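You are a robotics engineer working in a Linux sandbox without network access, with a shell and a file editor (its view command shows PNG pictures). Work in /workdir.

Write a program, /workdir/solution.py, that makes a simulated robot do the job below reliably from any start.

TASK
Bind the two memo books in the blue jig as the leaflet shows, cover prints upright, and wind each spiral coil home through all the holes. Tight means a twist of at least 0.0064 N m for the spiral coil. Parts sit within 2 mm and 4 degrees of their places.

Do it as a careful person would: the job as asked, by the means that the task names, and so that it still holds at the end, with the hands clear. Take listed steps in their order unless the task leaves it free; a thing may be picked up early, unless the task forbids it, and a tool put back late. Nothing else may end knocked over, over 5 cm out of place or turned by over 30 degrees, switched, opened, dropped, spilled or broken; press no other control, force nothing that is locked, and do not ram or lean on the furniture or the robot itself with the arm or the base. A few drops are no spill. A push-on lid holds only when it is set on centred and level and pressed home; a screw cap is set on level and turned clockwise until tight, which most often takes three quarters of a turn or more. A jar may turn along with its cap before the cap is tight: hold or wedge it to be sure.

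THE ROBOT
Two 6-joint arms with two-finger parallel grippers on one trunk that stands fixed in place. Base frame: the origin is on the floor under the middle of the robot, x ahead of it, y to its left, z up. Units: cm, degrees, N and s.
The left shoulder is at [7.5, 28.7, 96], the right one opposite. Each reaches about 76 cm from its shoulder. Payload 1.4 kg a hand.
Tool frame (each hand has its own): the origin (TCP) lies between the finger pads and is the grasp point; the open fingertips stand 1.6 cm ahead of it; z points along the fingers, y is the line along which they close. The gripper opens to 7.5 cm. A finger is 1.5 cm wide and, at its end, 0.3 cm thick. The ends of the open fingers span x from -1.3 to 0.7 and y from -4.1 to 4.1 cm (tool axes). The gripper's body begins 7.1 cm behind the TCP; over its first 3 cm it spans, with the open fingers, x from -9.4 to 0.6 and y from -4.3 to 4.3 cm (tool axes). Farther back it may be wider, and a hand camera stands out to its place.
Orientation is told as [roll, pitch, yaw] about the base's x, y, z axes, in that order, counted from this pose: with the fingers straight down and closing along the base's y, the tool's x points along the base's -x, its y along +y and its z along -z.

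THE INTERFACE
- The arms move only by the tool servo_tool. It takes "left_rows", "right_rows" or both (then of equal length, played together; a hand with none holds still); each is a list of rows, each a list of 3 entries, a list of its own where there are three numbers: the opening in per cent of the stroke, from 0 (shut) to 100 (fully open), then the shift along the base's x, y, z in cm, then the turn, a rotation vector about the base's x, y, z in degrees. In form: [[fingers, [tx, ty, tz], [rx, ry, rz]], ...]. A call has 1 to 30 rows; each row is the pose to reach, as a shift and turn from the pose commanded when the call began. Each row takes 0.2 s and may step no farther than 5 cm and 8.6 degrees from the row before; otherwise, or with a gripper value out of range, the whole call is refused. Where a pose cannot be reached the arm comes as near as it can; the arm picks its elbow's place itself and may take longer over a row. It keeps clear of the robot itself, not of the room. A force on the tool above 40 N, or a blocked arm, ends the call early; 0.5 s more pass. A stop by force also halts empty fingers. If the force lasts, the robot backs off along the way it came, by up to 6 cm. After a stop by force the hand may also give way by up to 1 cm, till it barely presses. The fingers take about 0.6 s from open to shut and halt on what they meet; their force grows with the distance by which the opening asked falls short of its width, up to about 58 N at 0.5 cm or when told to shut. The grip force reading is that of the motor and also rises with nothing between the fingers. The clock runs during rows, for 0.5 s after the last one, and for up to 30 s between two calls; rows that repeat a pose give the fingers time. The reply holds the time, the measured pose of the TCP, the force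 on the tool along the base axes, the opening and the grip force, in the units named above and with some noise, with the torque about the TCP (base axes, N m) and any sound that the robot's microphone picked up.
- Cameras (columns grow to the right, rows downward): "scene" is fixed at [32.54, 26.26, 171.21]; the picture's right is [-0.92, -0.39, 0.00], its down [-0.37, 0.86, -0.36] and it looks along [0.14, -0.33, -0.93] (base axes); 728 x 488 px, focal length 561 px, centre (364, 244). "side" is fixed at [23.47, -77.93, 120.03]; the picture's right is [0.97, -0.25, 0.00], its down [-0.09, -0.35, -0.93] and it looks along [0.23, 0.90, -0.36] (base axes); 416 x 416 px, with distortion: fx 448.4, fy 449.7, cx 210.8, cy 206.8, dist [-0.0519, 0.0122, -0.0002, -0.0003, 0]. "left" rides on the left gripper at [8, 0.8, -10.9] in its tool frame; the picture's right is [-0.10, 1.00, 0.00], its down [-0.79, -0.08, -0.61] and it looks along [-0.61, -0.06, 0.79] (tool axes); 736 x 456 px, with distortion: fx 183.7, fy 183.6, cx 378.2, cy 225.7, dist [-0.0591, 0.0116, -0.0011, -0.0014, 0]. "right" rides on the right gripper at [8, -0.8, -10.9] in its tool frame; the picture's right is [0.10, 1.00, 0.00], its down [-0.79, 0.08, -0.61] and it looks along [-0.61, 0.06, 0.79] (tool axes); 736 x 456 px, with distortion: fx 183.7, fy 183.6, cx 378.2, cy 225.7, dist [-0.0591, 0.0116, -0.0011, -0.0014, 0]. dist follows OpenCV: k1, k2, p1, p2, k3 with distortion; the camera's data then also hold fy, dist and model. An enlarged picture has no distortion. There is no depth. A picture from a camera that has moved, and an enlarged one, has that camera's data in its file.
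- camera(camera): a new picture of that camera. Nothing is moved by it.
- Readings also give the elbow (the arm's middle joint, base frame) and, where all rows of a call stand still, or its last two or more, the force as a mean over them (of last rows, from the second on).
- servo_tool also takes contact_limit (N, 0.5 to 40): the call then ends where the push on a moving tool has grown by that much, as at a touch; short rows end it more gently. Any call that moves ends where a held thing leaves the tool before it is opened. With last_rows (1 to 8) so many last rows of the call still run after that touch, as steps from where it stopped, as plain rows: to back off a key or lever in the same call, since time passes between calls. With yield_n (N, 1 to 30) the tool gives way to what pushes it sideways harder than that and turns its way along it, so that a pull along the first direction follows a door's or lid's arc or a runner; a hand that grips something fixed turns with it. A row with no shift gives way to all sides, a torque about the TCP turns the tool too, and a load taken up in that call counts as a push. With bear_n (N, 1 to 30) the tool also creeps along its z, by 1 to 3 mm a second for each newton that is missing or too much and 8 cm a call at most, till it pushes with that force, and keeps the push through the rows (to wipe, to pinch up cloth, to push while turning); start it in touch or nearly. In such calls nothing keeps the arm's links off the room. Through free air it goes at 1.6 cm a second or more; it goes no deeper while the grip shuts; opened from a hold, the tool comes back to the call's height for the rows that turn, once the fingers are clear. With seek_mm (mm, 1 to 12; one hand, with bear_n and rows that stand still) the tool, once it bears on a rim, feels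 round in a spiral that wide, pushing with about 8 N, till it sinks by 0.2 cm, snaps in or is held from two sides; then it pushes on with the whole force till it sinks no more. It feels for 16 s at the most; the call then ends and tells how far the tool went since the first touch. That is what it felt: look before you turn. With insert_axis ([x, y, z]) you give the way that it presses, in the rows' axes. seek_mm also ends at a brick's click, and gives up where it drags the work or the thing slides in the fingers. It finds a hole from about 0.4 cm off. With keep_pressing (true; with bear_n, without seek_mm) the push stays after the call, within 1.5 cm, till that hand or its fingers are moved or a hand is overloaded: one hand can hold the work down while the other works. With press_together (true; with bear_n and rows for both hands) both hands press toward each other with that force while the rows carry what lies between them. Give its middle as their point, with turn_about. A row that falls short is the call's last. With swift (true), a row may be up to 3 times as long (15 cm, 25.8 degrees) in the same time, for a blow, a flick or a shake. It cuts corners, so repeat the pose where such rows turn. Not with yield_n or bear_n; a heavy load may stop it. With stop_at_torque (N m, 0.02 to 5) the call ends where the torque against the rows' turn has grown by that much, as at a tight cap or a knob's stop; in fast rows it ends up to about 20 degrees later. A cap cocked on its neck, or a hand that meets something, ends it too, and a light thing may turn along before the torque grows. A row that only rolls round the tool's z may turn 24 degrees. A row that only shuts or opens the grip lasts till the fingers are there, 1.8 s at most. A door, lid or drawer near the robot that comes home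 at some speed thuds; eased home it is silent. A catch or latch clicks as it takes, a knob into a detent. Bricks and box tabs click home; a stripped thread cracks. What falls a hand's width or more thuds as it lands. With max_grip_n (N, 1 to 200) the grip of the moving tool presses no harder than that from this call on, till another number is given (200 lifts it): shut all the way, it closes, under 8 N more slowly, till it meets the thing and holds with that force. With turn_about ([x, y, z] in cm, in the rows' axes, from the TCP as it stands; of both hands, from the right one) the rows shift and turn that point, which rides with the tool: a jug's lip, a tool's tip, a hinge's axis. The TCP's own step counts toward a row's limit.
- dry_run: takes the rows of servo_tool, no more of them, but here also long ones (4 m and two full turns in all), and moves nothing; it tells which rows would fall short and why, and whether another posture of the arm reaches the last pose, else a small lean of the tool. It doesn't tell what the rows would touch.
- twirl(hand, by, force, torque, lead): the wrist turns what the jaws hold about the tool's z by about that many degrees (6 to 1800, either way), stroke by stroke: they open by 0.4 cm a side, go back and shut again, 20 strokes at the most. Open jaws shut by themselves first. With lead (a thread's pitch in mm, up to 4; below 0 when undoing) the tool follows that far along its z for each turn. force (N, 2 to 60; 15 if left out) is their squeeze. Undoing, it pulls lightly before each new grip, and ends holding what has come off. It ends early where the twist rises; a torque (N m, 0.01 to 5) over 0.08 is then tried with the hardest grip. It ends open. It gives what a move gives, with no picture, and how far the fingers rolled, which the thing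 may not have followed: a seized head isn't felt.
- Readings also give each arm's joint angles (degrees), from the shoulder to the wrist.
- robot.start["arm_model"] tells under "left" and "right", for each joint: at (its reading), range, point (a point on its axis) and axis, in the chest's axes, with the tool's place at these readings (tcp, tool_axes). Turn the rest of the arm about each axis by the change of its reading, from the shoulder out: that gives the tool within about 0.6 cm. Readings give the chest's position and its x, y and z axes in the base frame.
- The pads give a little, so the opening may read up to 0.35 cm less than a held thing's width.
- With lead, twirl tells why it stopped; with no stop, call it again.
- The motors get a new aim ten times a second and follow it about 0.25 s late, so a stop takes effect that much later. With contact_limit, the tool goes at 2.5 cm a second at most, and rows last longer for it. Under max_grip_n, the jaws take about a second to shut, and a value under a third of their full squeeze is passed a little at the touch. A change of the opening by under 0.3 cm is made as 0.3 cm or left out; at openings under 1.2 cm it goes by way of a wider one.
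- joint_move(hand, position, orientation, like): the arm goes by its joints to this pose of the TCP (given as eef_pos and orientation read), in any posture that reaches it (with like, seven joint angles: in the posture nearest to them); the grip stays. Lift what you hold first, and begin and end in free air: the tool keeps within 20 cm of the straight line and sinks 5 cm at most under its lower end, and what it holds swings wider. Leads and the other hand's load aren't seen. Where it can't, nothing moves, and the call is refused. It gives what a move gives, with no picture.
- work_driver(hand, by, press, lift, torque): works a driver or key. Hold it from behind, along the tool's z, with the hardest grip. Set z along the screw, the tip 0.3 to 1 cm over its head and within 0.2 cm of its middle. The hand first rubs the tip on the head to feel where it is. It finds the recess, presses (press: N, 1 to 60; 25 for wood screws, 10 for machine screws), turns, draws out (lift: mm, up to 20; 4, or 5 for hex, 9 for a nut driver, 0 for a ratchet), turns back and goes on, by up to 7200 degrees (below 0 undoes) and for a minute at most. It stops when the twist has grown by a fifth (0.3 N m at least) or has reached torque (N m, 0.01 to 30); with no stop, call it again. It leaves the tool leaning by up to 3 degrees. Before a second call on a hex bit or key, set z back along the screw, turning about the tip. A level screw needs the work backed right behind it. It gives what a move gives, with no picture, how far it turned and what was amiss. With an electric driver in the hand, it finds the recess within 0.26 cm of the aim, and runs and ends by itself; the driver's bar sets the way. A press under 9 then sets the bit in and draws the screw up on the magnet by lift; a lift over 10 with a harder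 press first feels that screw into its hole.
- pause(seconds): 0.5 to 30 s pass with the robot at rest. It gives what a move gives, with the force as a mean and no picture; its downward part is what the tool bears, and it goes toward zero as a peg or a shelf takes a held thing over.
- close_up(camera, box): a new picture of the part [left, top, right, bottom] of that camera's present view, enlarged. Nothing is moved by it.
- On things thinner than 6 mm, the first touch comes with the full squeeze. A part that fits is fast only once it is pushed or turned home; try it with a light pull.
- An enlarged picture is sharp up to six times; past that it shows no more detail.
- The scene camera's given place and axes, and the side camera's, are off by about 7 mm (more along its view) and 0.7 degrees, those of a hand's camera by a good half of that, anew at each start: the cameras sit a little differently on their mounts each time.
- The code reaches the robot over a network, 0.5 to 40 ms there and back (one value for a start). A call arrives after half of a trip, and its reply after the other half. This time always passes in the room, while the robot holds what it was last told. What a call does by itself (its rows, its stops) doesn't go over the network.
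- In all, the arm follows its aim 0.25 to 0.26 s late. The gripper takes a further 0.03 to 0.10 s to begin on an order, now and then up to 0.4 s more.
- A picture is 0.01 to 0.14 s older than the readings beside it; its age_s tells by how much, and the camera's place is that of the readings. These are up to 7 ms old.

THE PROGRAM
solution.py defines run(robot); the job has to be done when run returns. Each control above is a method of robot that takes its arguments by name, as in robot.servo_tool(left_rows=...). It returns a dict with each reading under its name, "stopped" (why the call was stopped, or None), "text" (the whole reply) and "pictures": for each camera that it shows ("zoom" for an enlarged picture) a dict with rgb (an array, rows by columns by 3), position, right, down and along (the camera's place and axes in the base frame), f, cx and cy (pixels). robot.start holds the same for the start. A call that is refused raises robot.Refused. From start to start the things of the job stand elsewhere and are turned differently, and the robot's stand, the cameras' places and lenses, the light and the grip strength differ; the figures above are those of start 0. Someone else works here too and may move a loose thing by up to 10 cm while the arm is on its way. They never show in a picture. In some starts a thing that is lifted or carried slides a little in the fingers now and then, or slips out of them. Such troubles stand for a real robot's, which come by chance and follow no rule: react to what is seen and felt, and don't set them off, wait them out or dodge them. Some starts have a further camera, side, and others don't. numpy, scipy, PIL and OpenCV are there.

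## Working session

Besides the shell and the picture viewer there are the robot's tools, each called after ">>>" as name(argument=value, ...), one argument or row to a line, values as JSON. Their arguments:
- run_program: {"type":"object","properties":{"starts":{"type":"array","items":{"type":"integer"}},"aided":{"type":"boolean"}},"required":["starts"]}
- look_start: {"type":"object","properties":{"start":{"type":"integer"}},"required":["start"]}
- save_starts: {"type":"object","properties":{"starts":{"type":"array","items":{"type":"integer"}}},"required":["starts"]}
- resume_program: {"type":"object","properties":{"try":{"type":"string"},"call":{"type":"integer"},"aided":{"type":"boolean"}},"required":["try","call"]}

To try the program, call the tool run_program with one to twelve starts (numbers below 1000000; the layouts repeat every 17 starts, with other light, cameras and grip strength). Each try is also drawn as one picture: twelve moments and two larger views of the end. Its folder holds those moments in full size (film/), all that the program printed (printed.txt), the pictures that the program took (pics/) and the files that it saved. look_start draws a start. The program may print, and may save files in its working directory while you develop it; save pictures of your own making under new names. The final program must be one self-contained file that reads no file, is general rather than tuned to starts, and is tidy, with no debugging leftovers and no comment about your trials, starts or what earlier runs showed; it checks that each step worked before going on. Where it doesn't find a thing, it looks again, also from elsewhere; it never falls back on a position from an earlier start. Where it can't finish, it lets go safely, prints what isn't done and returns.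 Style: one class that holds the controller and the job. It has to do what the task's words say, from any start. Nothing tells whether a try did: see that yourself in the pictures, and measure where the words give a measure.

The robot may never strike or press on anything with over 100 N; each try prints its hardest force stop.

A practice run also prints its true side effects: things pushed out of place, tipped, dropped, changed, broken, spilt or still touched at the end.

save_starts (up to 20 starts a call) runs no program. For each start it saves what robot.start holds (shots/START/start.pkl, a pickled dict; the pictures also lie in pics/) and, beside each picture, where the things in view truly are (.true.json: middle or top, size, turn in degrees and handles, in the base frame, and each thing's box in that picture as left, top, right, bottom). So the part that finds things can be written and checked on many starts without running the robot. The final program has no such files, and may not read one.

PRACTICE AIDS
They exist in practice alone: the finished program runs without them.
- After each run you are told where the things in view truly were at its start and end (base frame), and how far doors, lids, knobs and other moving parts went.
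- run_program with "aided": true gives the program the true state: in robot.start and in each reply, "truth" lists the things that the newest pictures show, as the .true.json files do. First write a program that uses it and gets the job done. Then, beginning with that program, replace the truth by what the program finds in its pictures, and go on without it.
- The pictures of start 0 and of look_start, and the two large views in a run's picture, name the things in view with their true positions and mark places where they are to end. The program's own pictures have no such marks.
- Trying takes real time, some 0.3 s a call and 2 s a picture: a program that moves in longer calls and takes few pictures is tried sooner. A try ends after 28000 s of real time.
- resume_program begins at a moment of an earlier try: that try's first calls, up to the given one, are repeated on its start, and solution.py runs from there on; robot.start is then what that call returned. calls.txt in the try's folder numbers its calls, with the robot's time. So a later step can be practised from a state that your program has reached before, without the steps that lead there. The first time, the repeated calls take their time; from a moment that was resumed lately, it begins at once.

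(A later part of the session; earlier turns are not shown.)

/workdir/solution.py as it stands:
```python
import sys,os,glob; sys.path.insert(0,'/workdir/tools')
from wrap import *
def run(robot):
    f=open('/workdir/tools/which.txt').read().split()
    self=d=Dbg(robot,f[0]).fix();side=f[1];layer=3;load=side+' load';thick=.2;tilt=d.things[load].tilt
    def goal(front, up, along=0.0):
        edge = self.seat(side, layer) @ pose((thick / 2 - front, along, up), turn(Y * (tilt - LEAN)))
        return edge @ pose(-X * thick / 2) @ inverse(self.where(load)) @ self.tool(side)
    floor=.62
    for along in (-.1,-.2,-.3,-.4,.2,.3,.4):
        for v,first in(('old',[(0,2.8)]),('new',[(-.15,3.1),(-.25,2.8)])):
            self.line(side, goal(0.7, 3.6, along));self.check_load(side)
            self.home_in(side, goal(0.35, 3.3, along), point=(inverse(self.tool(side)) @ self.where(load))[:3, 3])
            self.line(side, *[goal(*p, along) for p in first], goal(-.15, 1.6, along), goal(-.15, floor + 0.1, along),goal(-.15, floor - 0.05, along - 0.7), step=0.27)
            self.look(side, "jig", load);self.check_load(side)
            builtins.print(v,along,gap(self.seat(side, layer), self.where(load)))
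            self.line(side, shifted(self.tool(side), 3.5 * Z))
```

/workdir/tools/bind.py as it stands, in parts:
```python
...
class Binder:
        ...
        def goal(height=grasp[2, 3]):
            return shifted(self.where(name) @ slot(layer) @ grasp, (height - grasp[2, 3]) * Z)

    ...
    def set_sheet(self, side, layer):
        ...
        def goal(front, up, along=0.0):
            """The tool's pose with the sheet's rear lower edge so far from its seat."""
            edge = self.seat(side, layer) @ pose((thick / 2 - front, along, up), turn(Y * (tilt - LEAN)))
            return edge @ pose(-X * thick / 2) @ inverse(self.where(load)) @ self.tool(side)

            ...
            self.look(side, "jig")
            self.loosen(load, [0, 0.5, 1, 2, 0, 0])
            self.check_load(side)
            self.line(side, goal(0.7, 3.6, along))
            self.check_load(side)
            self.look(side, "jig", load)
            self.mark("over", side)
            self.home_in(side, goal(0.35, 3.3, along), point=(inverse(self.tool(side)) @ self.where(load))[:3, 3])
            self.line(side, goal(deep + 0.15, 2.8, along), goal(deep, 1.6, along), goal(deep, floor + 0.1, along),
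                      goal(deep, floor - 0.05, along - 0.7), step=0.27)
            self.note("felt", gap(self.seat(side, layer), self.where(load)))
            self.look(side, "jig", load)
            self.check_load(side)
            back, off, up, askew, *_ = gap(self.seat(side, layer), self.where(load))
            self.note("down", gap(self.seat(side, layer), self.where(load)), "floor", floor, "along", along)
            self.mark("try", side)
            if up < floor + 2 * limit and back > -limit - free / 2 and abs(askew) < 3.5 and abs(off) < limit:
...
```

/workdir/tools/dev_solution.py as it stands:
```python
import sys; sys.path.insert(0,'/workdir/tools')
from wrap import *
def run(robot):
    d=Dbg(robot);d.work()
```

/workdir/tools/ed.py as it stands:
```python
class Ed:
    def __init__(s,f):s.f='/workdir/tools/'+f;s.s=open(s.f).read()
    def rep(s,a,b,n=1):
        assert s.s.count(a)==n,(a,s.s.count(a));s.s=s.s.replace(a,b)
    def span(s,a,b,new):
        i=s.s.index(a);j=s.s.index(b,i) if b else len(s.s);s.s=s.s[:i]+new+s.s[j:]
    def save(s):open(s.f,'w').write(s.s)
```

>>> resume_program(
  try="110_start220",
  call=272,
)

```text
start 220: the program ran to its end; ended at 596 s after 145 calls; force stops 0; side effects: w coil cover0 is still touched; picture: runs/111_start220/film.png
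truly, at the start (base frame, cm): back board middle [43.5, 35.6, 78.4], turned -60.0 degrees; squared block middle [40.4, 33.8, 78.4], turned -60.0 degrees; ruled block middle [37.3, 32.0, 78.4], turned -60.0 degrees; front cover middle [34.1, 30.2, 78.4], turned -60.0 degrees; back board middle [40.2, -15.4, 78.4], turned -112.0 degrees; squared block middle [36.9, -14.0, 78.4], turned -112.0 degrees; ruled block middle [33.6, -12.7, 78.4], turned -112.0 degrees; front cover middle [30.2, -11.3, 78.4], turned -112.0 degrees; spiral coil middle [30.9, 18.9, 80.1], turned -56.0 degrees; spiral coil middle [35.3, 12.2, 80.1], turned -56.0 degrees; sheet rack middle [38.8, 32.9, 75.3], turned -60.0 degrees; sheet rack middle [35.2, -13.4, 75.3], turned -112.0 degrees; peg board middle [33.1, 15.5, 76.1], turned -56.0 degrees; parts bin middle [12.0, 64.0, 109.3], turned 0.0 degrees
truly, at the end (base frame, cm): back board middle [52.4, 17.0, 79.3], turned -90.0 degrees; squared block middle [52.1, 17.0, 79.4], turned -90.0 degrees; ruled block middle [51.7, 17.0, 79.5], turned -90.0 degrees; front cover middle [49.6, 17.2, 83.9], turned -89.0 degrees; back board middle [52.4, 1.6, 79.3], turned -90.0 degrees; squared block middle [52.1, 1.6, 79.4], turned -90.0 degrees; ruled block middle [51.7, 1.6, 79.5], turned -90.0 degrees; front cover middle [30.2, -11.2, 78.4], turned -113.0 degrees; spiral coil middle [30.9, 18.9, 80.1], turned -56.0 degrees; spiral coil middle [35.3, 12.2, 80.1], turned -56.0 degrees; peg board middle [33.1, 15.5, 76.1], turned -56.0 degrees; leaflet middle [70.0, 7.1, 87.3], turned -90.0 degrees; sheet rack middle [38.9, 33.0, 75.3], turned -59.0 degrees; sheet rack middle [35.1, -13.4, 75.3], turned -113.0 degrees
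old -0.1 [  0.1    0.02   0.51   0.74 -28.75   0.34]
new -0.1 [  0.07  -0.07   0.54   0.69 -28.75   0.26]
old -0.2 [  0.08  -0.03   0.49   0.52 -28.82   0.27]
new -0.2 [  0.08  -0.     0.48   0.92 -28.68   0.39]
old -0.3 [ -0.12  -0.44   0.91  -0.13 -28.79   0.14]
new -0.3 [  0.07  -0.     0.53   0.86 -28.73   0.4 ]
old -0.4 [  0.06  -0.46   2.53  -3.64 -29.55   0.83]
new -0.4 [  0.14  -0.68   2.86  -1.44 -29.74   1.29]
old 0.2 [  0.1    0.06   0.53   0.54 -28.74   0.46]
new 0.2 [  0.13   0.06   0.52   0.76 -28.61   0.45]
old 0.3 [  0.09   0.02   0.52   0.3  -29.04   0.32]
new 0.3 [  0.09   0.04   0.52   0.61 -28.9    0.3 ]
old 0.4 [ -0.11  -0.08   0.74   2.29 -28.45   0.6 ]
new 0.4 [ -0.2    0.26   0.83   3.03 -28.47   0.68]
```

```bash
cd /workdir/tools; python3 - <<'E'
from ed import Ed
e=Ed('bind.py')
e.rep("goal(deep + 0.15, 2.8, along)","goal(deep - 0.1, 2.9, along)")
e.save()
E
cp dev_solution.py ../solution.py; cat summ.py
```

```text
import sys,glob,re
for f in sorted(glob.glob(f'/workdir/runs/{sys.argv[1]}_*/log.txt')):
    L=open(f).read().split('\n');o=[]
    rakes=[];edges=[];wind=[]
    for l in L:
        if 'plan coil' in l:rakes.append([]);edges.append([])
        if l.startswith('   rake'):
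            if float(l.split()[2])<0 and (not rakes[-1] or last.find('rake')<0):rakes[-1].append(0)
            rakes[-1][-1]+=1
        if l.startswith('   edge'):edges[-1].append(round(float(l.split()[1])-7.6,2))
        if 'plan wind' in l:wind.append([])
        if l.startswith('   wind'):wind[-1].append(float(l.split()[3]))
        if l.strip():last=l
    fits=[l for l in L if l.startswith('   fit')]
    bad=[l.split()[0]+':'+l.split()[2] for l in fits if 'BAD' in l and not('jig' in l and float(re.search(r'share (\S+)',l)[1])<.31)]
    sur=[l.split()[0]+':'+re.search(r'surprise (\S+)',l)[1] for l in fits if float(re.search(r'surprise (\S+)',l)[1])>17]
    print(f.split('/')[-2],'downs',sum(l.startswith('   down') for l in L),'errors',sum(l.startswith('   error') for l in L),'second',sum('second fit' in l for l in L),'rakes',rakes,'edges',edges,'wind',[(len(w),w[-1]) for w in wind if w],'\n    bad',*bad,'| surprise',*sur,'| slid',[l.split()[1] for l in L if 'slid' in l])
    for l in L:
        if any(w in l for w in('TROUBLE','STOP','SHORT','touch')):print('    ',l[:150])
```

>>> run_program(
  starts=[322,339,300,301,302,303,304,305,306,307],
)

```text
start 322: the program ran to its end; ended at 1495 s after 680 calls; force stops 0; side effects: none; picture: runs/112_start322/film.png
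truly, at the start (base frame, cm): back board middle [43.5, 35.6, 78.4], turned -60.0 degrees; squared block middle [40.4, 33.8, 78.4], turned -60.0 degrees; ruled block middle [37.3, 32.0, 78.4], turned -60.0 degrees; front cover middle [34.1, 30.2, 78.4], turned -60.0 degrees; back board middle [40.2, -15.4, 78.4], turned -112.0 degrees; squared block middle [36.9, -14.0, 78.4], turned -112.0 degrees; ruled block middle [33.6, -12.7, 78.4], turned -112.0 degrees; front cover middle [30.2, -11.3, 78.4], turned -112.0 degrees; spiral coil middle [30.9, 18.9, 80.1], turned -56.0 degrees; spiral coil middle [35.3, 12.2, 80.1], turned -56.0 degrees; sheet rack middle [38.8, 32.9, 75.3], turned -60.0 degrees; peg board middle [33.1, 15.5, 76.1], turned -56.0 degrees; sheet rack middle [35.2, -13.4, 75.3], turned -112.0 degrees; parts bin middle [12.0, 64.0, 109.3], turned 0.0 degrees; leaflet middle [70.0, 7.1, 87.3], turned -90.0 degrees
truly, at the end (base frame, cm): back board middle [52.4, 17.0, 79.3], turned -90.0 degrees; squared block middle [52.1, 17.0, 79.4], turned -90.0 degrees; ruled block middle [51.7, 17.0, 79.5], turned -90.0 degrees; front cover middle [51.4, 17.0, 79.6], turned -90.0 degrees; back board middle [52.4, 1.6, 79.3], turned -90.0 degrees; squared block middle [52.1, 1.7, 79.4], turned -90.0 degrees; ruled block middle [51.7, 1.7, 79.5], turned -90.0 degrees; front cover middle [51.5, 1.6, 79.9], turned -90.0 degrees; spiral coil middle [30.9, 18.9, 80.1], turned -56.0 degrees; spiral coil middle [35.3, 12.2, 80.1], turned -56.0 degrees; sheet rack middle [35.1, -13.3, 75.3], turned -113.0 degrees; sheet rack middle [38.6, 32.8, 75.3], turned -59.0 degrees; peg board middle [33.1, 15.5, 76.1], turned -56.0 degrees; leaflet middle [70.0, 7.1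, 87.3], turned -90.0 degrees; parts bin middle [12.0, 64.0, 109.3], turned 0.0 degrees
call 403 TROUBLE a sheet of the right book isn't in its seat
Setback: a sheet of the right book isn't in its seat.
call 493 TROUBLE a sheet of the right book isn't in its seat
Setback: a sheet of the right book isn't in its seat.
call 581 TROUBLE a sheet of the right book isn't in its seat
Setback: a sheet of the right book isn't in its seat.
call 671 TROUBLE a sheet of the right book isn't in its seat
Stopped: a sheet of the right book isn't in its seat. Not done: laying the cover of the right book; binding the left book; binding the right book.

start 339: the program ran to its end; ended at 1027 s after 527 calls; force stops 0; side effects: none; picture: runs/112_start339/film.png
truly, at the start (base frame, cm): back board middle [43.5, 35.6, 78.4], turned -60.0 degrees; squared block middle [40.4, 33.8, 78.4], turned -60.0 degrees; ruled block middle [37.3, 32.0, 78.4], turned -60.0 degrees; front cover middle [34.1, 30.2, 78.4], turned -60.0 degrees; back board middle [40.2, -15.4, 78.4], turned -112.0 degrees; squared block middle [36.9, -14.0, 78.4], turned -112.0 degrees; ruled block middle [33.6, -12.7, 78.4], turned -112.0 degrees; front cover middle [30.2, -11.3, 78.4], turned -112.0 degrees; spiral coil middle [30.9, 18.9, 80.1], turned -56.0 degrees; spiral coil middle [35.3, 12.2, 80.1], turned -56.0 degrees; sheet rack middle [35.2, -13.4, 75.3], turned -112.0 degrees; peg board middle [33.1, 15.5, 76.1], turned -56.0 degrees; sheet rack middle [38.8, 32.9, 75.3], turned -60.0 degrees; parts bin middle [12.0, 64.0, 109.3], turned 0.0 degrees
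truly, at the end (base frame, cm): back board middle [52.4, 17.0, 79.3], turned -90.0 degrees; squared block middle [52.1, 17.0, 79.4], turned -90.0 degrees; ruled block middle [51.7, 17.0, 79.5], turned -90.0 degrees; front cover middle [51.4, 17.0, 79.6], turned -90.0 degrees; back board middle [52.4, 1.7, 79.3], turned -90.0 degrees; squared block middle [52.1, 1.6, 79.4], turned -90.0 degrees; ruled block middle [51.7, 1.6, 79.5], turned -90.0 degrees; front cover middle [51.4, 1.6, 79.6], turned -90.0 degrees; spiral coil middle [52.3, 23.3, 81.0], turned -114.0 degrees; spiral coil middle [52.3, 8.0, 81.0], turned -78.0 degrees; sheet rack middle [35.3, -13.4, 75.3], turned -113.0 degrees; sheet rack middle [38.5, 32.7, 75.3], turned -59.0 degrees; peg board middle [33.2, 15.4, 76.1], turned -56.0 degrees; leaflet middle [70.0, 7.1, 87.3], turned -90.0 degrees; parts bin middle [12.0, 64.0, 109.3], turned 0.0 degrees
Both books are bound.

start 300: the program ran to its end; ended at 998 s after 523 calls; force stops 0; side effects: none; picture: runs/112_start300/film.png
truly, at the start (base frame, cm): back board middle [46.8, 29.7, 78.4], turned -74.0 degrees; squared block middle [43.4, 28.7, 78.4], turned -74.0 degrees; ruled block middle [39.9, 27.7, 78.4], turned -74.0 degrees; front cover middle [36.5, 26.7, 78.4], turned -74.0 degrees; back board middle [44.5, -18.5, 78.4], turned -99.0 degrees; squared block middle [40.9, -18.0, 78.4], turned -99.0 degrees; ruled block middle [37.4, -17.4, 78.4], turned -99.0 degrees; front cover middle [33.8, -16.9, 78.4], turned -99.0 degrees; spiral coil middle [38.1, 1.9, 80.1], turned -127.0 degrees; spiral coil middle [33.3, -4.5, 80.1], turned -127.0 degrees; sheet rack middle [39.2, -17.7, 75.3], turned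 -99.0 degrees; peg board middle [35.7, -1.3, 76.1], turned -127.0 degrees; sheet rack middle [41.7, 28.1, 75.3], turned -74.0 degrees; leaflet middle [71.5, -5.3, 87.3], turned -87.0 degrees
truly, at the end (base frame, cm): back board middle [52.4, 12.1, 79.3], turned -90.0 degrees; squared block middle [52.1, 12.0, 79.4], turned -90.0 degrees; ruled block middle [51.7, 12.0, 79.5], turned -90.0 degrees; front cover middle [51.4, 12.0, 79.6], turned -90.0 degrees; back board middle [52.4, -3.3, 79.3], turned -90.0 degrees; squared block middle [52.1, -3.4, 79.4], turned -90.0 degrees; ruled block middle [51.7, -3.4, 79.5], turned -90.0 degrees; front cover middle [51.4, -3.4, 79.6], turned -90.0 degrees; spiral coil middle [52.3, 18.3, 81.0], turned -108.0 degrees; spiral coil middle [52.3, 3.0, 81.0], turned -77.0 degrees; sheet rack middle [38.9, -17.7, 75.3], turned -98.0 degrees; sheet rack middle [41.8, 28.2, 75.3], turned -73.0 degrees; peg board middle [35.7, -1.3, 76.1], turned -127.0 degrees; leaflet middle [71.5, -5.3, 87.3], turned -87.0 degrees; parts bin middle [12.0, 59.0, 109.3], turned 0.0 degrees
Both books are bound.

start 301: the program ran to its end; ended at 1082 s after 613 calls; force stops 0; side effects: none; picture: runs/112_start301/film.png
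truly, at the start (base frame, cm): back board middle [39.5, 26.6, 78.4], turned -96.0 degrees; squared block middle [35.9, 27.0, 78.4], turned -96.0 degrees; ruled block middle [32.3, 27.4, 78.4], turned -96.0 degrees; front cover middle [28.7, 27.7, 78.4], turned -96.0 degrees; back board middle [39.7, -26.0, 78.4], turned -100.0 degrees; squared block middle [36.2, -25.4, 78.4], turned -100.0 degrees; ruled block middle [32.6, -24.8, 78.4], turned -100.0 degrees; front cover middle [29.1, -24.2, 78.4], turned -100.0 degrees; spiral coil middle [36.0, -4.1, 80.1], turned -67.0 degrees; spiral coil middle [39.2, -11.4, 80.1], turned -67.0 degrees; peg board middle [37.6, -7.7, 76.1], turned -67.0 degrees; sheet rack middle [34.1, 27.2, 75.3], turned -96.0 degrees; sheet rack middle [34.4, -25.1, 75.3], turned -100.0 degrees; leaflet middle [64.6, 7.6, 87.3], turned -97.0 degrees
truly, at the end (base frame, cm): back board middle [47.4, 7.0, 79.3], turned -90.0 degrees; squared block middle [47.1, 7.0, 79.4], turned -90.0 degrees; ruled block middle [46.7, 7.0, 79.5], turned -90.0 degrees; front cover middle [46.4, 7.0, 79.6], turned -90.0 degrees; back board middle [47.3, -8.4, 79.4], turned -91.0 degrees; squared block middle [47.0, -8.4, 79.4], turned -91.0 degrees; ruled block middle [46.6, -8.4, 79.6], turned -91.0 degrees; front cover middle [46.5, -8.7, 80.3], turned -91.0 degrees; spiral coil middle [36.0, -4.1, 80.1], turned -67.0 degrees; spiral coil middle [39.2, -11.4, 80.1], turned -67.0 degrees; sheet rack middle [34.6, -25.2, 75.3], turned -99.0 degrees; peg board middle [37.6, -7.7, 76.1], turned -67.0 degrees; sheet rack middle [34.2, 27.1, 75.3], turned -95.0 degrees; leaflet middle [64.6, 7.6, 87.3], turned -97.0 degrees
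call 180 TROUBLE a sheet doesn't go down between the stops of the left trough
Setback: a sheet doesn't go down between the stops of the left trough.
call 426 TROUBLE no free way for the left arm
Setback: no free way for the left arm.
call 487 TROUBLE a sheet of the right book isn't in its seat
Setback: a sheet of the right book isn't in its seat.
call 534 TROUBLE no free way for the left arm
Setback: no free way for the left arm.
call 604 TROUBLE a sheet of the right book isn't in its seat
Stopped: a sheet of the right book isn't in its seat. Not done: laying the cover of the right book; binding the left book; binding the right book.

start 302: the program ran to its end; ended at 1033 s after 531 calls; force stops 0; side effects: none; picture: runs/112_start302/film.png
truly, at the start (base frame, cm): back board middle [48.3, 37.4, 78.4], turned -104.0 degrees; squared block middle [44.8, 38.3, 78.4], turned -104.0 degrees; ruled block middle [41.3, 39.2, 78.4], turned -104.0 degrees; front cover middle [37.8, 40.1, 78.4], turned -104.0 degrees; back board middle [44.2, -0.1, 78.4], turned -88.0 degrees; squared block middle [40.6, -0.3, 78.4], turned -88.0 degrees; ruled block middle [37.0, -0.4, 78.4], turned -88.0 degrees; front cover middle [33.4, -0.5, 78.4], turned -88.0 degrees; spiral coil middle [39.4, 21.9, 80.1], turned -105.0 degrees; spiral coil middle [37.4, 14.2, 80.1], turned -105.0 degrees; sheet rack middle [43.1, 38.7, 75.3], turned -104.0 degrees; peg board middle [38.4, 18.1, 76.1], turned -105.0 degrees; type galley middle [41.5, -60.5, 74.4], turned -90.0 degrees; sheet rack middle [38.8, -0.4, 75.3], turned -88.0 degrees; leaflet middle [70.2, 14.9, 87.3], turned -97.0 degrees
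truly, at the end (base frame, cm): back board middle [52.4, 22.1, 79.3], turned -90.0 degrees; squared block middle [52.1, 22.0, 79.4], turned -90.0 degrees; ruled block middle [51.7, 22.0, 79.5], turned -90.0 degrees; front cover middle [51.4, 22.0, 79.6], turned -90.0 degrees; back board middle [52.4, 6.6, 79.3], turned -90.0 degrees; squared block middle [52.1, 6.6, 79.4], turned -90.0 degrees; ruled block middle [51.7, 6.6, 79.5], turned -90.0 degrees; front cover middle [51.4, 6.6, 79.6], turned -90.0 degrees; spiral coil middle [52.3, 28.3, 81.0], turned -105.0 degrees; spiral coil middle [52.3, 13.0, 81.0], turned -105.0 degrees; sheet rack middle [38.7, -0.4, 75.3], turned -88.0 degrees; sheet rack middle [42.6, 38.9, 75.3], turned -105.0 degrees; peg board middle [38.5, 18.0, 76.1], turned -105.0 degrees; parts bin middle [12.0, 69.0, 109.3], turned 0.0 degrees
Both books are bound.

start 303: the program ran to its end; ended at 1137 s after 570 calls; force stops 0; side effects: none; picture: runs/112_start303/film.png
truly, at the start (base frame, cm): back board middle [45.4, 23.3, 78.4], turned -101.0 degrees; squared block middle [41.9, 23.9, 78.4], turned -101.0 degrees; ruled block middle [38.3, 24.6, 78.4], turned -101.0 degrees; front cover middle [34.8, 25.3, 78.4], turned -101.0 degrees; back board middle [45.1, -12.4, 78.4], turned -93.0 degrees; squared block middle [41.5, -12.3, 78.4], turned -93.0 degrees; ruled block middle [37.9, -12.1, 78.4], turned -93.0 degrees; front cover middle [34.3, -11.9, 78.4], turned -93.0 degrees; spiral coil middle [44.0, 7.1, 80.1], turned -99.0 degrees; spiral coil middle [42.7, -0.8, 80.1], turned -99.0 degrees; sheet rack middle [39.7, -12.2, 75.3], turned -93.0 degrees; sheet rack middle [40.1, 24.2, 75.3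], turned -101.0 degrees; peg board middle [43.4, 3.1, 76.1], turned -99.0 degrees; leaflet middle [68.9, 13.0, 87.3], turned -99.0 degrees
truly, at the end (base frame, cm): back board middle [52.4, 12.1, 79.3], turned -90.0 degrees; squared block middle [52.1, 12.0, 79.4], turned -90.0 degrees; ruled block middle [51.7, 12.0, 79.5], turned -90.0 degrees; front cover middle [51.4, 12.0, 79.6], turned -90.0 degrees; back board middle [52.4, -3.3, 79.3], turned -90.0 degrees; squared block middle [52.1, -3.4, 79.4], turned -90.0 degrees; ruled block middle [51.7, -3.4, 79.5], turned -90.0 degrees; front cover middle [51.4, -3.4, 79.6], turned -90.0 degrees; spiral coil middle [52.3, 18.3, 81.0], turned -101.0 degrees; spiral coil middle [52.3, 2.9, 81.0], turned -100.0 degrees; sheet rack middle [39.7, -12.2, 75.3], turned -94.0 degrees; sheet rack middle [39.9, 24.3, 75.3], turned -100.0 degrees; peg board middle [43.3, 3.1, 76.1], turned -99.0 degrees; leaflet middle [68.9, 13.0, 87.3], turned -99.0 degrees; parts bin middle [12.0, 59.0, 109.3], turned 0.0 degrees
call 536 TROUBLE a move of the right arm was cut short (stopped in row 19 (right hand): the held thing left the tool; the commanded pose is now the measured one)
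Setback: a move of the right arm was cut short (stopped in row 19 (right hand): the held thing left the tool; the commanded pose is now the measured one).
Both books are bound.

start 304: the program ran to its end; ended at 1017 s after 524 calls; force stops 0; side effects: none; picture: runs/112_start304/film.png
truly, at the start (base frame, cm): back board middle [55.3, 24.1, 78.4], turned -65.0 degrees; squared block middle [52.0, 22.6, 78.4], turned -65.0 degrees; ruled block middle [48.8, 21.1, 78.4], turned -65.0 degrees; front cover middle [45.5, 19.6, 78.4], turned -65.0 degrees; back board middle [49.8, -17.4, 78.4], turned -81.0 degrees; squared block middle [46.2, -18.0, 78.4], turned -81.0 degrees; ruled block middle [42.7, -18.6, 78.4], turned -81.0 degrees; front cover middle [39.1, -19.1, 78.4], turned -81.0 degrees; spiral coil middle [41.6, 9.0, 80.1], turned -96.0 degrees; spiral coil middle [40.7, 1.1, 80.1], turned -96.0 degrees; peg board middle [41.2, 5.0, 76.1], turned -96.0 degrees; sheet rack middle [44.4, -18.3, 75.3], turned -81.0 degrees; sheet rack middle [50.4, 21.9, 75.3], turned -65.0 degrees; parts bin middle [22.0, 54.0, 109.3], turned 0.0 degrees
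truly, at the end (base frame, cm): back board middle [62.4, 7.1, 79.3], turned -90.0 degrees; squared block middle [62.1, 7.0, 79.4], turned -90.0 degrees; ruled block middle [61.7, 7.0, 79.5], turned -90.0 degrees; front cover middle [61.4, 7.0, 79.6], turned -90.0 degrees; back board middle [62.4, -8.3, 79.3], turned -90.0 degrees; squared block middle [62.1, -8.4, 79.4], turned -90.0 degrees; ruled block middle [61.7, -8.4, 79.5], turned -90.0 degrees; front cover middle [61.4, -8.4, 79.6], turned -90.0 degrees; spiral coil middle [62.3, 13.4, 81.0], turned -54.0 degrees; spiral coil middle [62.3, -2.0, 81.0], turned -126.0 degrees; sheet rack middle [44.2, -18.3, 75.3], turned -81.0 degrees; peg board middle [41.3, 5.0, 76.1], turned -97.0 degrees; sheet rack middle [50.4, 21.8, 75.3], turned -65.0 degrees; leaflet middle [77.4, 6.4, 87.3], turned -81.0 degrees; parts bin middle [22.0, 54.0, 109.3], turned 0.0 degrees
Both books are bound.

start 305: the program ran to its end; ended at 1055 s after 535 calls; force stops 0; side effects: none; picture: runs/112_start305/film.png
truly, at the start (base frame, cm): back board middle [43.5, 35.6, 78.4], turned -60.0 degrees; squared block middle [40.4, 33.8, 78.4], turned -60.0 degrees; ruled block middle [37.3, 32.0, 78.4], turned -60.0 degrees; front cover middle [34.1, 30.2, 78.4], turned -60.0 degrees; back board middle [40.2, -15.4, 78.4], turned -112.0 degrees; squared block middle [36.9, -14.0, 78.4], turned -112.0 degrees; ruled block middle [33.6, -12.7, 78.4], turned -112.0 degrees; front cover middle [30.2, -11.3, 78.4], turned -112.0 degrees; spiral coil middle [30.9, 18.9, 80.1], turned -56.0 degrees; spiral coil middle [35.3, 12.2, 80.1], turned -56.0 degrees; peg board middle [33.1, 15.5, 76.1], turned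 -56.0 degrees; sheet rack middle [38.8, 32.9, 75.3], turned -60.0 degrees; sheet rack middle [35.2, -13.4, 75.3], turned -112.0 degrees
truly, at the end (base frame, cm): back board middle [52.4, 17.1, 79.3], turned -90.0 degrees; squared block middle [52.1, 17.0, 79.4], turned -90.0 degrees; ruled block middle [51.7, 17.0, 79.5], turned -90.0 degrees; front cover middle [51.4, 17.0, 79.6], turned -90.0 degrees; back board middle [52.4, 1.7, 79.3], turned -90.0 degrees; squared block middle [52.1, 1.6, 79.4], turned -90.0 degrees; ruled block middle [51.7, 1.6, 79.5], turned -90.0 degrees; front cover middle [51.4, 1.6, 79.6], turned -90.0 degrees; spiral coil middle [52.3, 23.3, 81.0], turned -115.0 degrees; spiral coil middle [52.3, 8.0, 81.0], turned -18.0 degrees; sheet rack middle [35.6, -13.5, 75.3], turned -112.0 degrees; sheet rack middle [38.7, 32.9, 75.3], turned -59.0 degrees; peg board middle [33.3, 15.4, 76.1], turned -56.0 degrees; leaflet middle [70.0, 7.1, 87.3], turned -90.0 degrees; parts bin middle [12.0, 64.0, 109.3], turned 0.0 degrees
Both books are bound.

start 306: the program ran to its end; ended at 1010 s after 526 calls; force stops 0; side effects: none; picture: runs/112_start306/film.png
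truly, at the start (base frame, cm): back board middle [53.2, 21.4, 78.4], turned -74.0 degrees; squared block middle [49.7, 20.4, 78.4], turned -74.0 degrees; ruled block middle [46.3, 19.4, 78.4], turned -74.0 degrees; front cover middle [42.8, 18.4, 78.4], turned -74.0 degrees; back board middle [50.0, -25.7, 78.4], turned -98.0 degrees; squared block middle [46.4, -25.2, 78.4], turned -98.0 degrees; ruled block middle [42.9, -24.7, 78.4], turned -98.0 degrees; front cover middle [39.3, -24.2, 78.4], turned -98.0 degrees; spiral coil middle [45.9, 0.1, 80.1], turned -77.0 degrees; spiral coil middle [47.7, -7.6, 80.1], turned -77.0 degrees; sheet rack middle [44.6, -25.0, 75.3], turned -98.0 degrees; peg board middle [46.8, -3.8, 76.1], turned -77.0 degrees; sheet rack middle [48.0, 19.9, 75.3], turned -74.0 degrees
truly, at the end (base frame, cm): back board middle [62.4, 7.1, 79.3], turned -90.0 degrees; squared block middle [62.1, 7.0, 79.4], turned -90.0 degrees; ruled block middle [61.7, 7.0, 79.5], turned -90.0 degrees; front cover middle [61.4, 7.0, 79.6], turned -90.0 degrees; back board middle [62.4, -8.3, 79.3], turned -90.0 degrees; squared block middle [62.1, -8.4, 79.4], turned -90.0 degrees; ruled block middle [61.7, -8.4, 79.5], turned -90.0 degrees; front cover middle [61.4, -8.4, 79.6], turned -90.0 degrees; spiral coil middle [62.3, 13.3, 81.0], turned -76.0 degrees; spiral coil middle [62.3, -2.0, 81.0], turned -60.0 degrees; sheet rack middle [47.8, 19.8, 75.3], turned -74.0 degrees; sheet rack middle [44.4, -24.9, 75.3], turned -98.0 degrees; peg board middle [46.8, -4.2, 76.1], turned -77.0 degrees; parts bin middle [22.0, 54.0, 109.3], turned 0.0 degrees; leaflet middle [80.5, 5.0, 87.3], turned -91.0 degrees
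Both books are bound.

start 307: the program ran to its end; ended at 1035 s after 531 calls; force stops 0; side effects: none; picture: runs/112_start307/film.png
truly, at the start (base frame, cm): back board middle [42.8, 25.0, 78.4], turned -96.0 degrees; squared block middle [39.3, 25.4, 78.4], turned -96.0 degrees; ruled block middle [35.7, 25.8, 78.4], turned -96.0 degrees; front cover middle [32.1, 26.2, 78.4], turned -96.0 degrees; back board middle [40.2, -16.8, 78.4], turned -93.0 degrees; squared block middle [36.6, -16.6, 78.4], turned -93.0 degrees; ruled block middle [33.0, -16.5, 78.4], turned -93.0 degrees; front cover middle [29.4, -16.3, 78.4], turned -93.0 degrees; spiral coil middle [36.4, 12.4, 80.1], turned -113.0 degrees; spiral coil middle [33.3, 5.0, 80.1], turned -113.0 degrees; sheet rack middle [37.5, 25.6, 75.3], turned -96.0 degrees; peg board middle [34.8, 8.7, 76.1], turned -113.0 degrees; sheet rack middle [34.8, -16.6, 75.3], turned -93.0 degrees; type galley middle [41.5, -70.5, 74.4], turned -90.0 degrees; parts bin middle [12.0, 59.0, 109.3], turned 0.0 degrees; leaflet middle [66.7, -4.8, 87.3], turned -87.0 degrees
truly, at the end (base frame, cm): back board middle [52.4, 12.1, 79.3], turned -90.0 degrees; squared block middle [52.1, 12.0, 79.4], turned -90.0 degrees; ruled block middle [51.7, 12.0, 79.5], turned -90.0 degrees; front cover middle [51.4, 12.0, 79.6], turned -90.0 degrees; back board middle [52.4, -3.3, 79.3], turned -90.0 degrees; squared block middle [52.1, -3.4, 79.4], turned -90.0 degrees; ruled block middle [51.7, -3.4, 79.5], turned -90.0 degrees; front cover middle [51.4, -3.3, 79.6], turned -90.0 degrees; spiral coil middle [52.3, 18.4, 81.0], turned -98.0 degrees; spiral coil middle [52.3, 3.0, 81.0],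 turned -157.0 degrees; sheet rack middle [34.6, -16.6, 75.3], turned -93.0 degrees; sheet rack middle [37.1, 25.7, 75.3], turned -96.0 degrees; peg board middle [35.1, 8.7, 76.1], turned -113.0 degrees; leaflet middle [66.7, -4.8, 87.3], turned -87.0 degrees; parts bin middle [12.0, 59.0, 109.3], turned 0.0 degrees
Both books are bound.
```

```bash
cd /workdir; python3 tools/summ.py 112 | cut -c1-260
```

```text
112_start300 downs 8 errors 8 second 0 rakes [[7], [5]] edges [[0.16, 0.16, 1.02], [0.28, 0.12, 1.04]] wind [(8, 7.08), (8, 7.15)] 
    bad fit29:left fit46:right | surprise | slid ['0.14', '0.08']
112_start301 downs 14 errors 33 second 3 rakes [] edges [] wind [] 
    bad fit45:right fit180:right fit184:right fit186:right fit187:right fit190:right fit196:right fit200:right fit202:right fit203:right fit205:right fit206:right fit208:right fit209:right fit211:right fit218:right fit224:right fit272:right | surprise fit72:24
        TROUBLE a sheet doesn't go down between the stops of the left trough
        touch 0.98 left -1.79 1.04
        TROUBLE no free way for the left arm
        touch 0.91 left -1.9 1.16
        TROUBLE a sheet of the right book isn't in its seat
        touch 0.98 left -1.76 0.79
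        TROUBLE no free way for the left arm
        touch 0.76 left 0.61 1.38
        touch 0.7 right -2.0 1.21
        TROUBLE a sheet of the right book isn't in its seat
112_start302 downs 8 errors 8 second 0 rakes [[9], [5]] edges [[0.1, 0.0, 1.2], [0.18, 0.14, 1.06]] wind [(8, 7.11), (8, 7.11)] 
    bad fit29:left fit46:right fit95:left | surprise | slid ['0.12', '0.08']
112_start303 downs 8 errors 8 second 0 rakes [[7], [15]] edges [[0.2, 0.16, 1.04], [0.14, 0.1, 1.24]] wind [(8, 7.11), (7, 0.0), (3, 7.09)] 
    bad fit29:left fit46:right fit111:right fit227:right | surprise | slid ['0.12', '0.0']
        call 536 servo_tool STOP stopped in row 19 (right hand): the held thing left the tool; the commanded pose is now the measured one 0]
        call 536 servo_tool SHORT stopped in row 19 (right hand): the held thing left the tool; the commanded pose is now the measured one
        TROUBLE a move of the right arm was cut short (stopped in row 19 (right hand): the held thing left the tool; the commanded pose is now the measured
112_start304 downs 8 errors 8 second 0 rakes [[5], [5]] edges [[0.08, 0.02, 1.08], [0.14, 0.16, 1.04]] wind [(8, 7.11), (8, 7.08)] 
    bad fit29:left fit38:right fit47:right fit138:right fit145:right fit165:left fit230:right | surprise | slid ['0.08', '0.12']
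112_start305 downs 8 errors 8 second 0 rakes [[15], [15]] edges [[0.2, 0.14, 1.02], [0.16, 0.1, 0.78]] wind [(8, 7.11), (8, 7.11)] 
    bad fit29:left fit46:right fit226:left | surprise | slid ['0.1', '0.1']
112_start306 downs 8 errors 8 second 0 rakes [[5], [15]] edges [[0.08, 0.2, 0.88], [0.02, 0.14, 1.0]] wind [(8, 7.11), (7, 7.13)] 
    bad fit160:left fit225:right | surprise | slid ['0.06', '0.14']
112_start307 downs 8 errors 8 second 0 rakes [[7], [7]] edges [[0.1, 0.14, 0.98], [0.08, 0.14, 1.14]] wind [(8, 7.11), (8, 7.19)] 
    bad fit29:left fit46:right fit143:right fit227:right | surprise | slid ['0.12', '0.08']
112_start322 downs 8 errors 39 second 0 rakes [] edges [] wind [] 
    bad fit45:right fit142:right | surprise | slid []
        touch 0.0 left 2.69 0.62
        touch 0.0 left 2.83 0.61
        touch 0.0 left 2.81 0.61
        touch 0.0 left 2.86 0.6
        TROUBLE a sheet of the right book isn't in its seat
        touch 0.0 left 2.92 0.59
        touch 0.0 left 2.96 0.58
        touch 0.0 left 2.94 0.57
        touch 0.0 left 3.0 0.56
        TROUBLE a sheet of the right book isn't in its seat
        touch 0.0 left 3.0 0.56
        touch 0.0 left 3.0 0.54
        touch 0.0 left 3.0 0.54
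        touch 0.0 left 3.0 0.52
        TROUBLE a sheet of the right book isn't in its seat
        touch 0.0 left 3.0 0.51
        touch 0.0 left 3.0 0.51
        touch 0.0 left 3.0 0.5
        touch 0.0 left 3.0 0.49
        TROUBLE a sheet of the right book isn't in its seat
112_start339 downs 8 errors 9 second 1 rakes [[7], [5]] edges [[0.08, 0.06, 1.1], [0.14, 0.18, 1.12]] wind [(8, 7.08), (8, 7.13)] 
    bad fit11:other fit29:left fit46:right fit145:right | surprise fit11:189 fit270:22 | slid ['0.12', '0.12']
```

```bash
cd /workdir; ls; ls tools; wc -l tools/base.py tools/bind.py; cp tools/solution_096.py solution.py; df -h . | tail -1
```

```text
pics
runs
shots
solution.py
start0
tools
v
Js.pkl
__pycache__
arm.py
base.py
base_v1.py
base_v4.py
base_v5.py
base_v6.py
base_v7.py
bind.py
bind_v1.py
bind_v10.py
bind_v11.py
bind_v12.py
bind_v13.py
bind_v2.py
bind_v3.py
bind_v4.py
bind_v5.py
bind_v6.py
bind_v7.py
build.py
cases.py
core.py
dev.py
dev_solution.py
ed.py
fake.py
final_try.py
fm.py
jigfit0.py
jigfit1.py
kin.py
lg.sh
mont.py
pm.py
reach.py
solution_076.py
solution_096.py
sumf.py
summ.py
t_cal.py
t_cmp.py
t_coil.py
t_edge.py
t_end.py
t_fing.py
t_geo.py
t_hole.py
t_jig.py
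t_lag.py
t_lag2.py
t_load.py
t_own.py
t_peck.py
t_play.py
t_r2.py
t_reach.py
t_res.py
t_res2.py
t_seat.py
t_seek.py
t_space.py
t_tmp.py
t_two.py
t_up.py
t_up2.py
vis.py
which.txt
wrap.py
x_push.py
x_wipe.py
  470 tools/base.py
 1090 tools/bind.py
 1560 total
/dev/vda        252G   32G   50G  39% /
```

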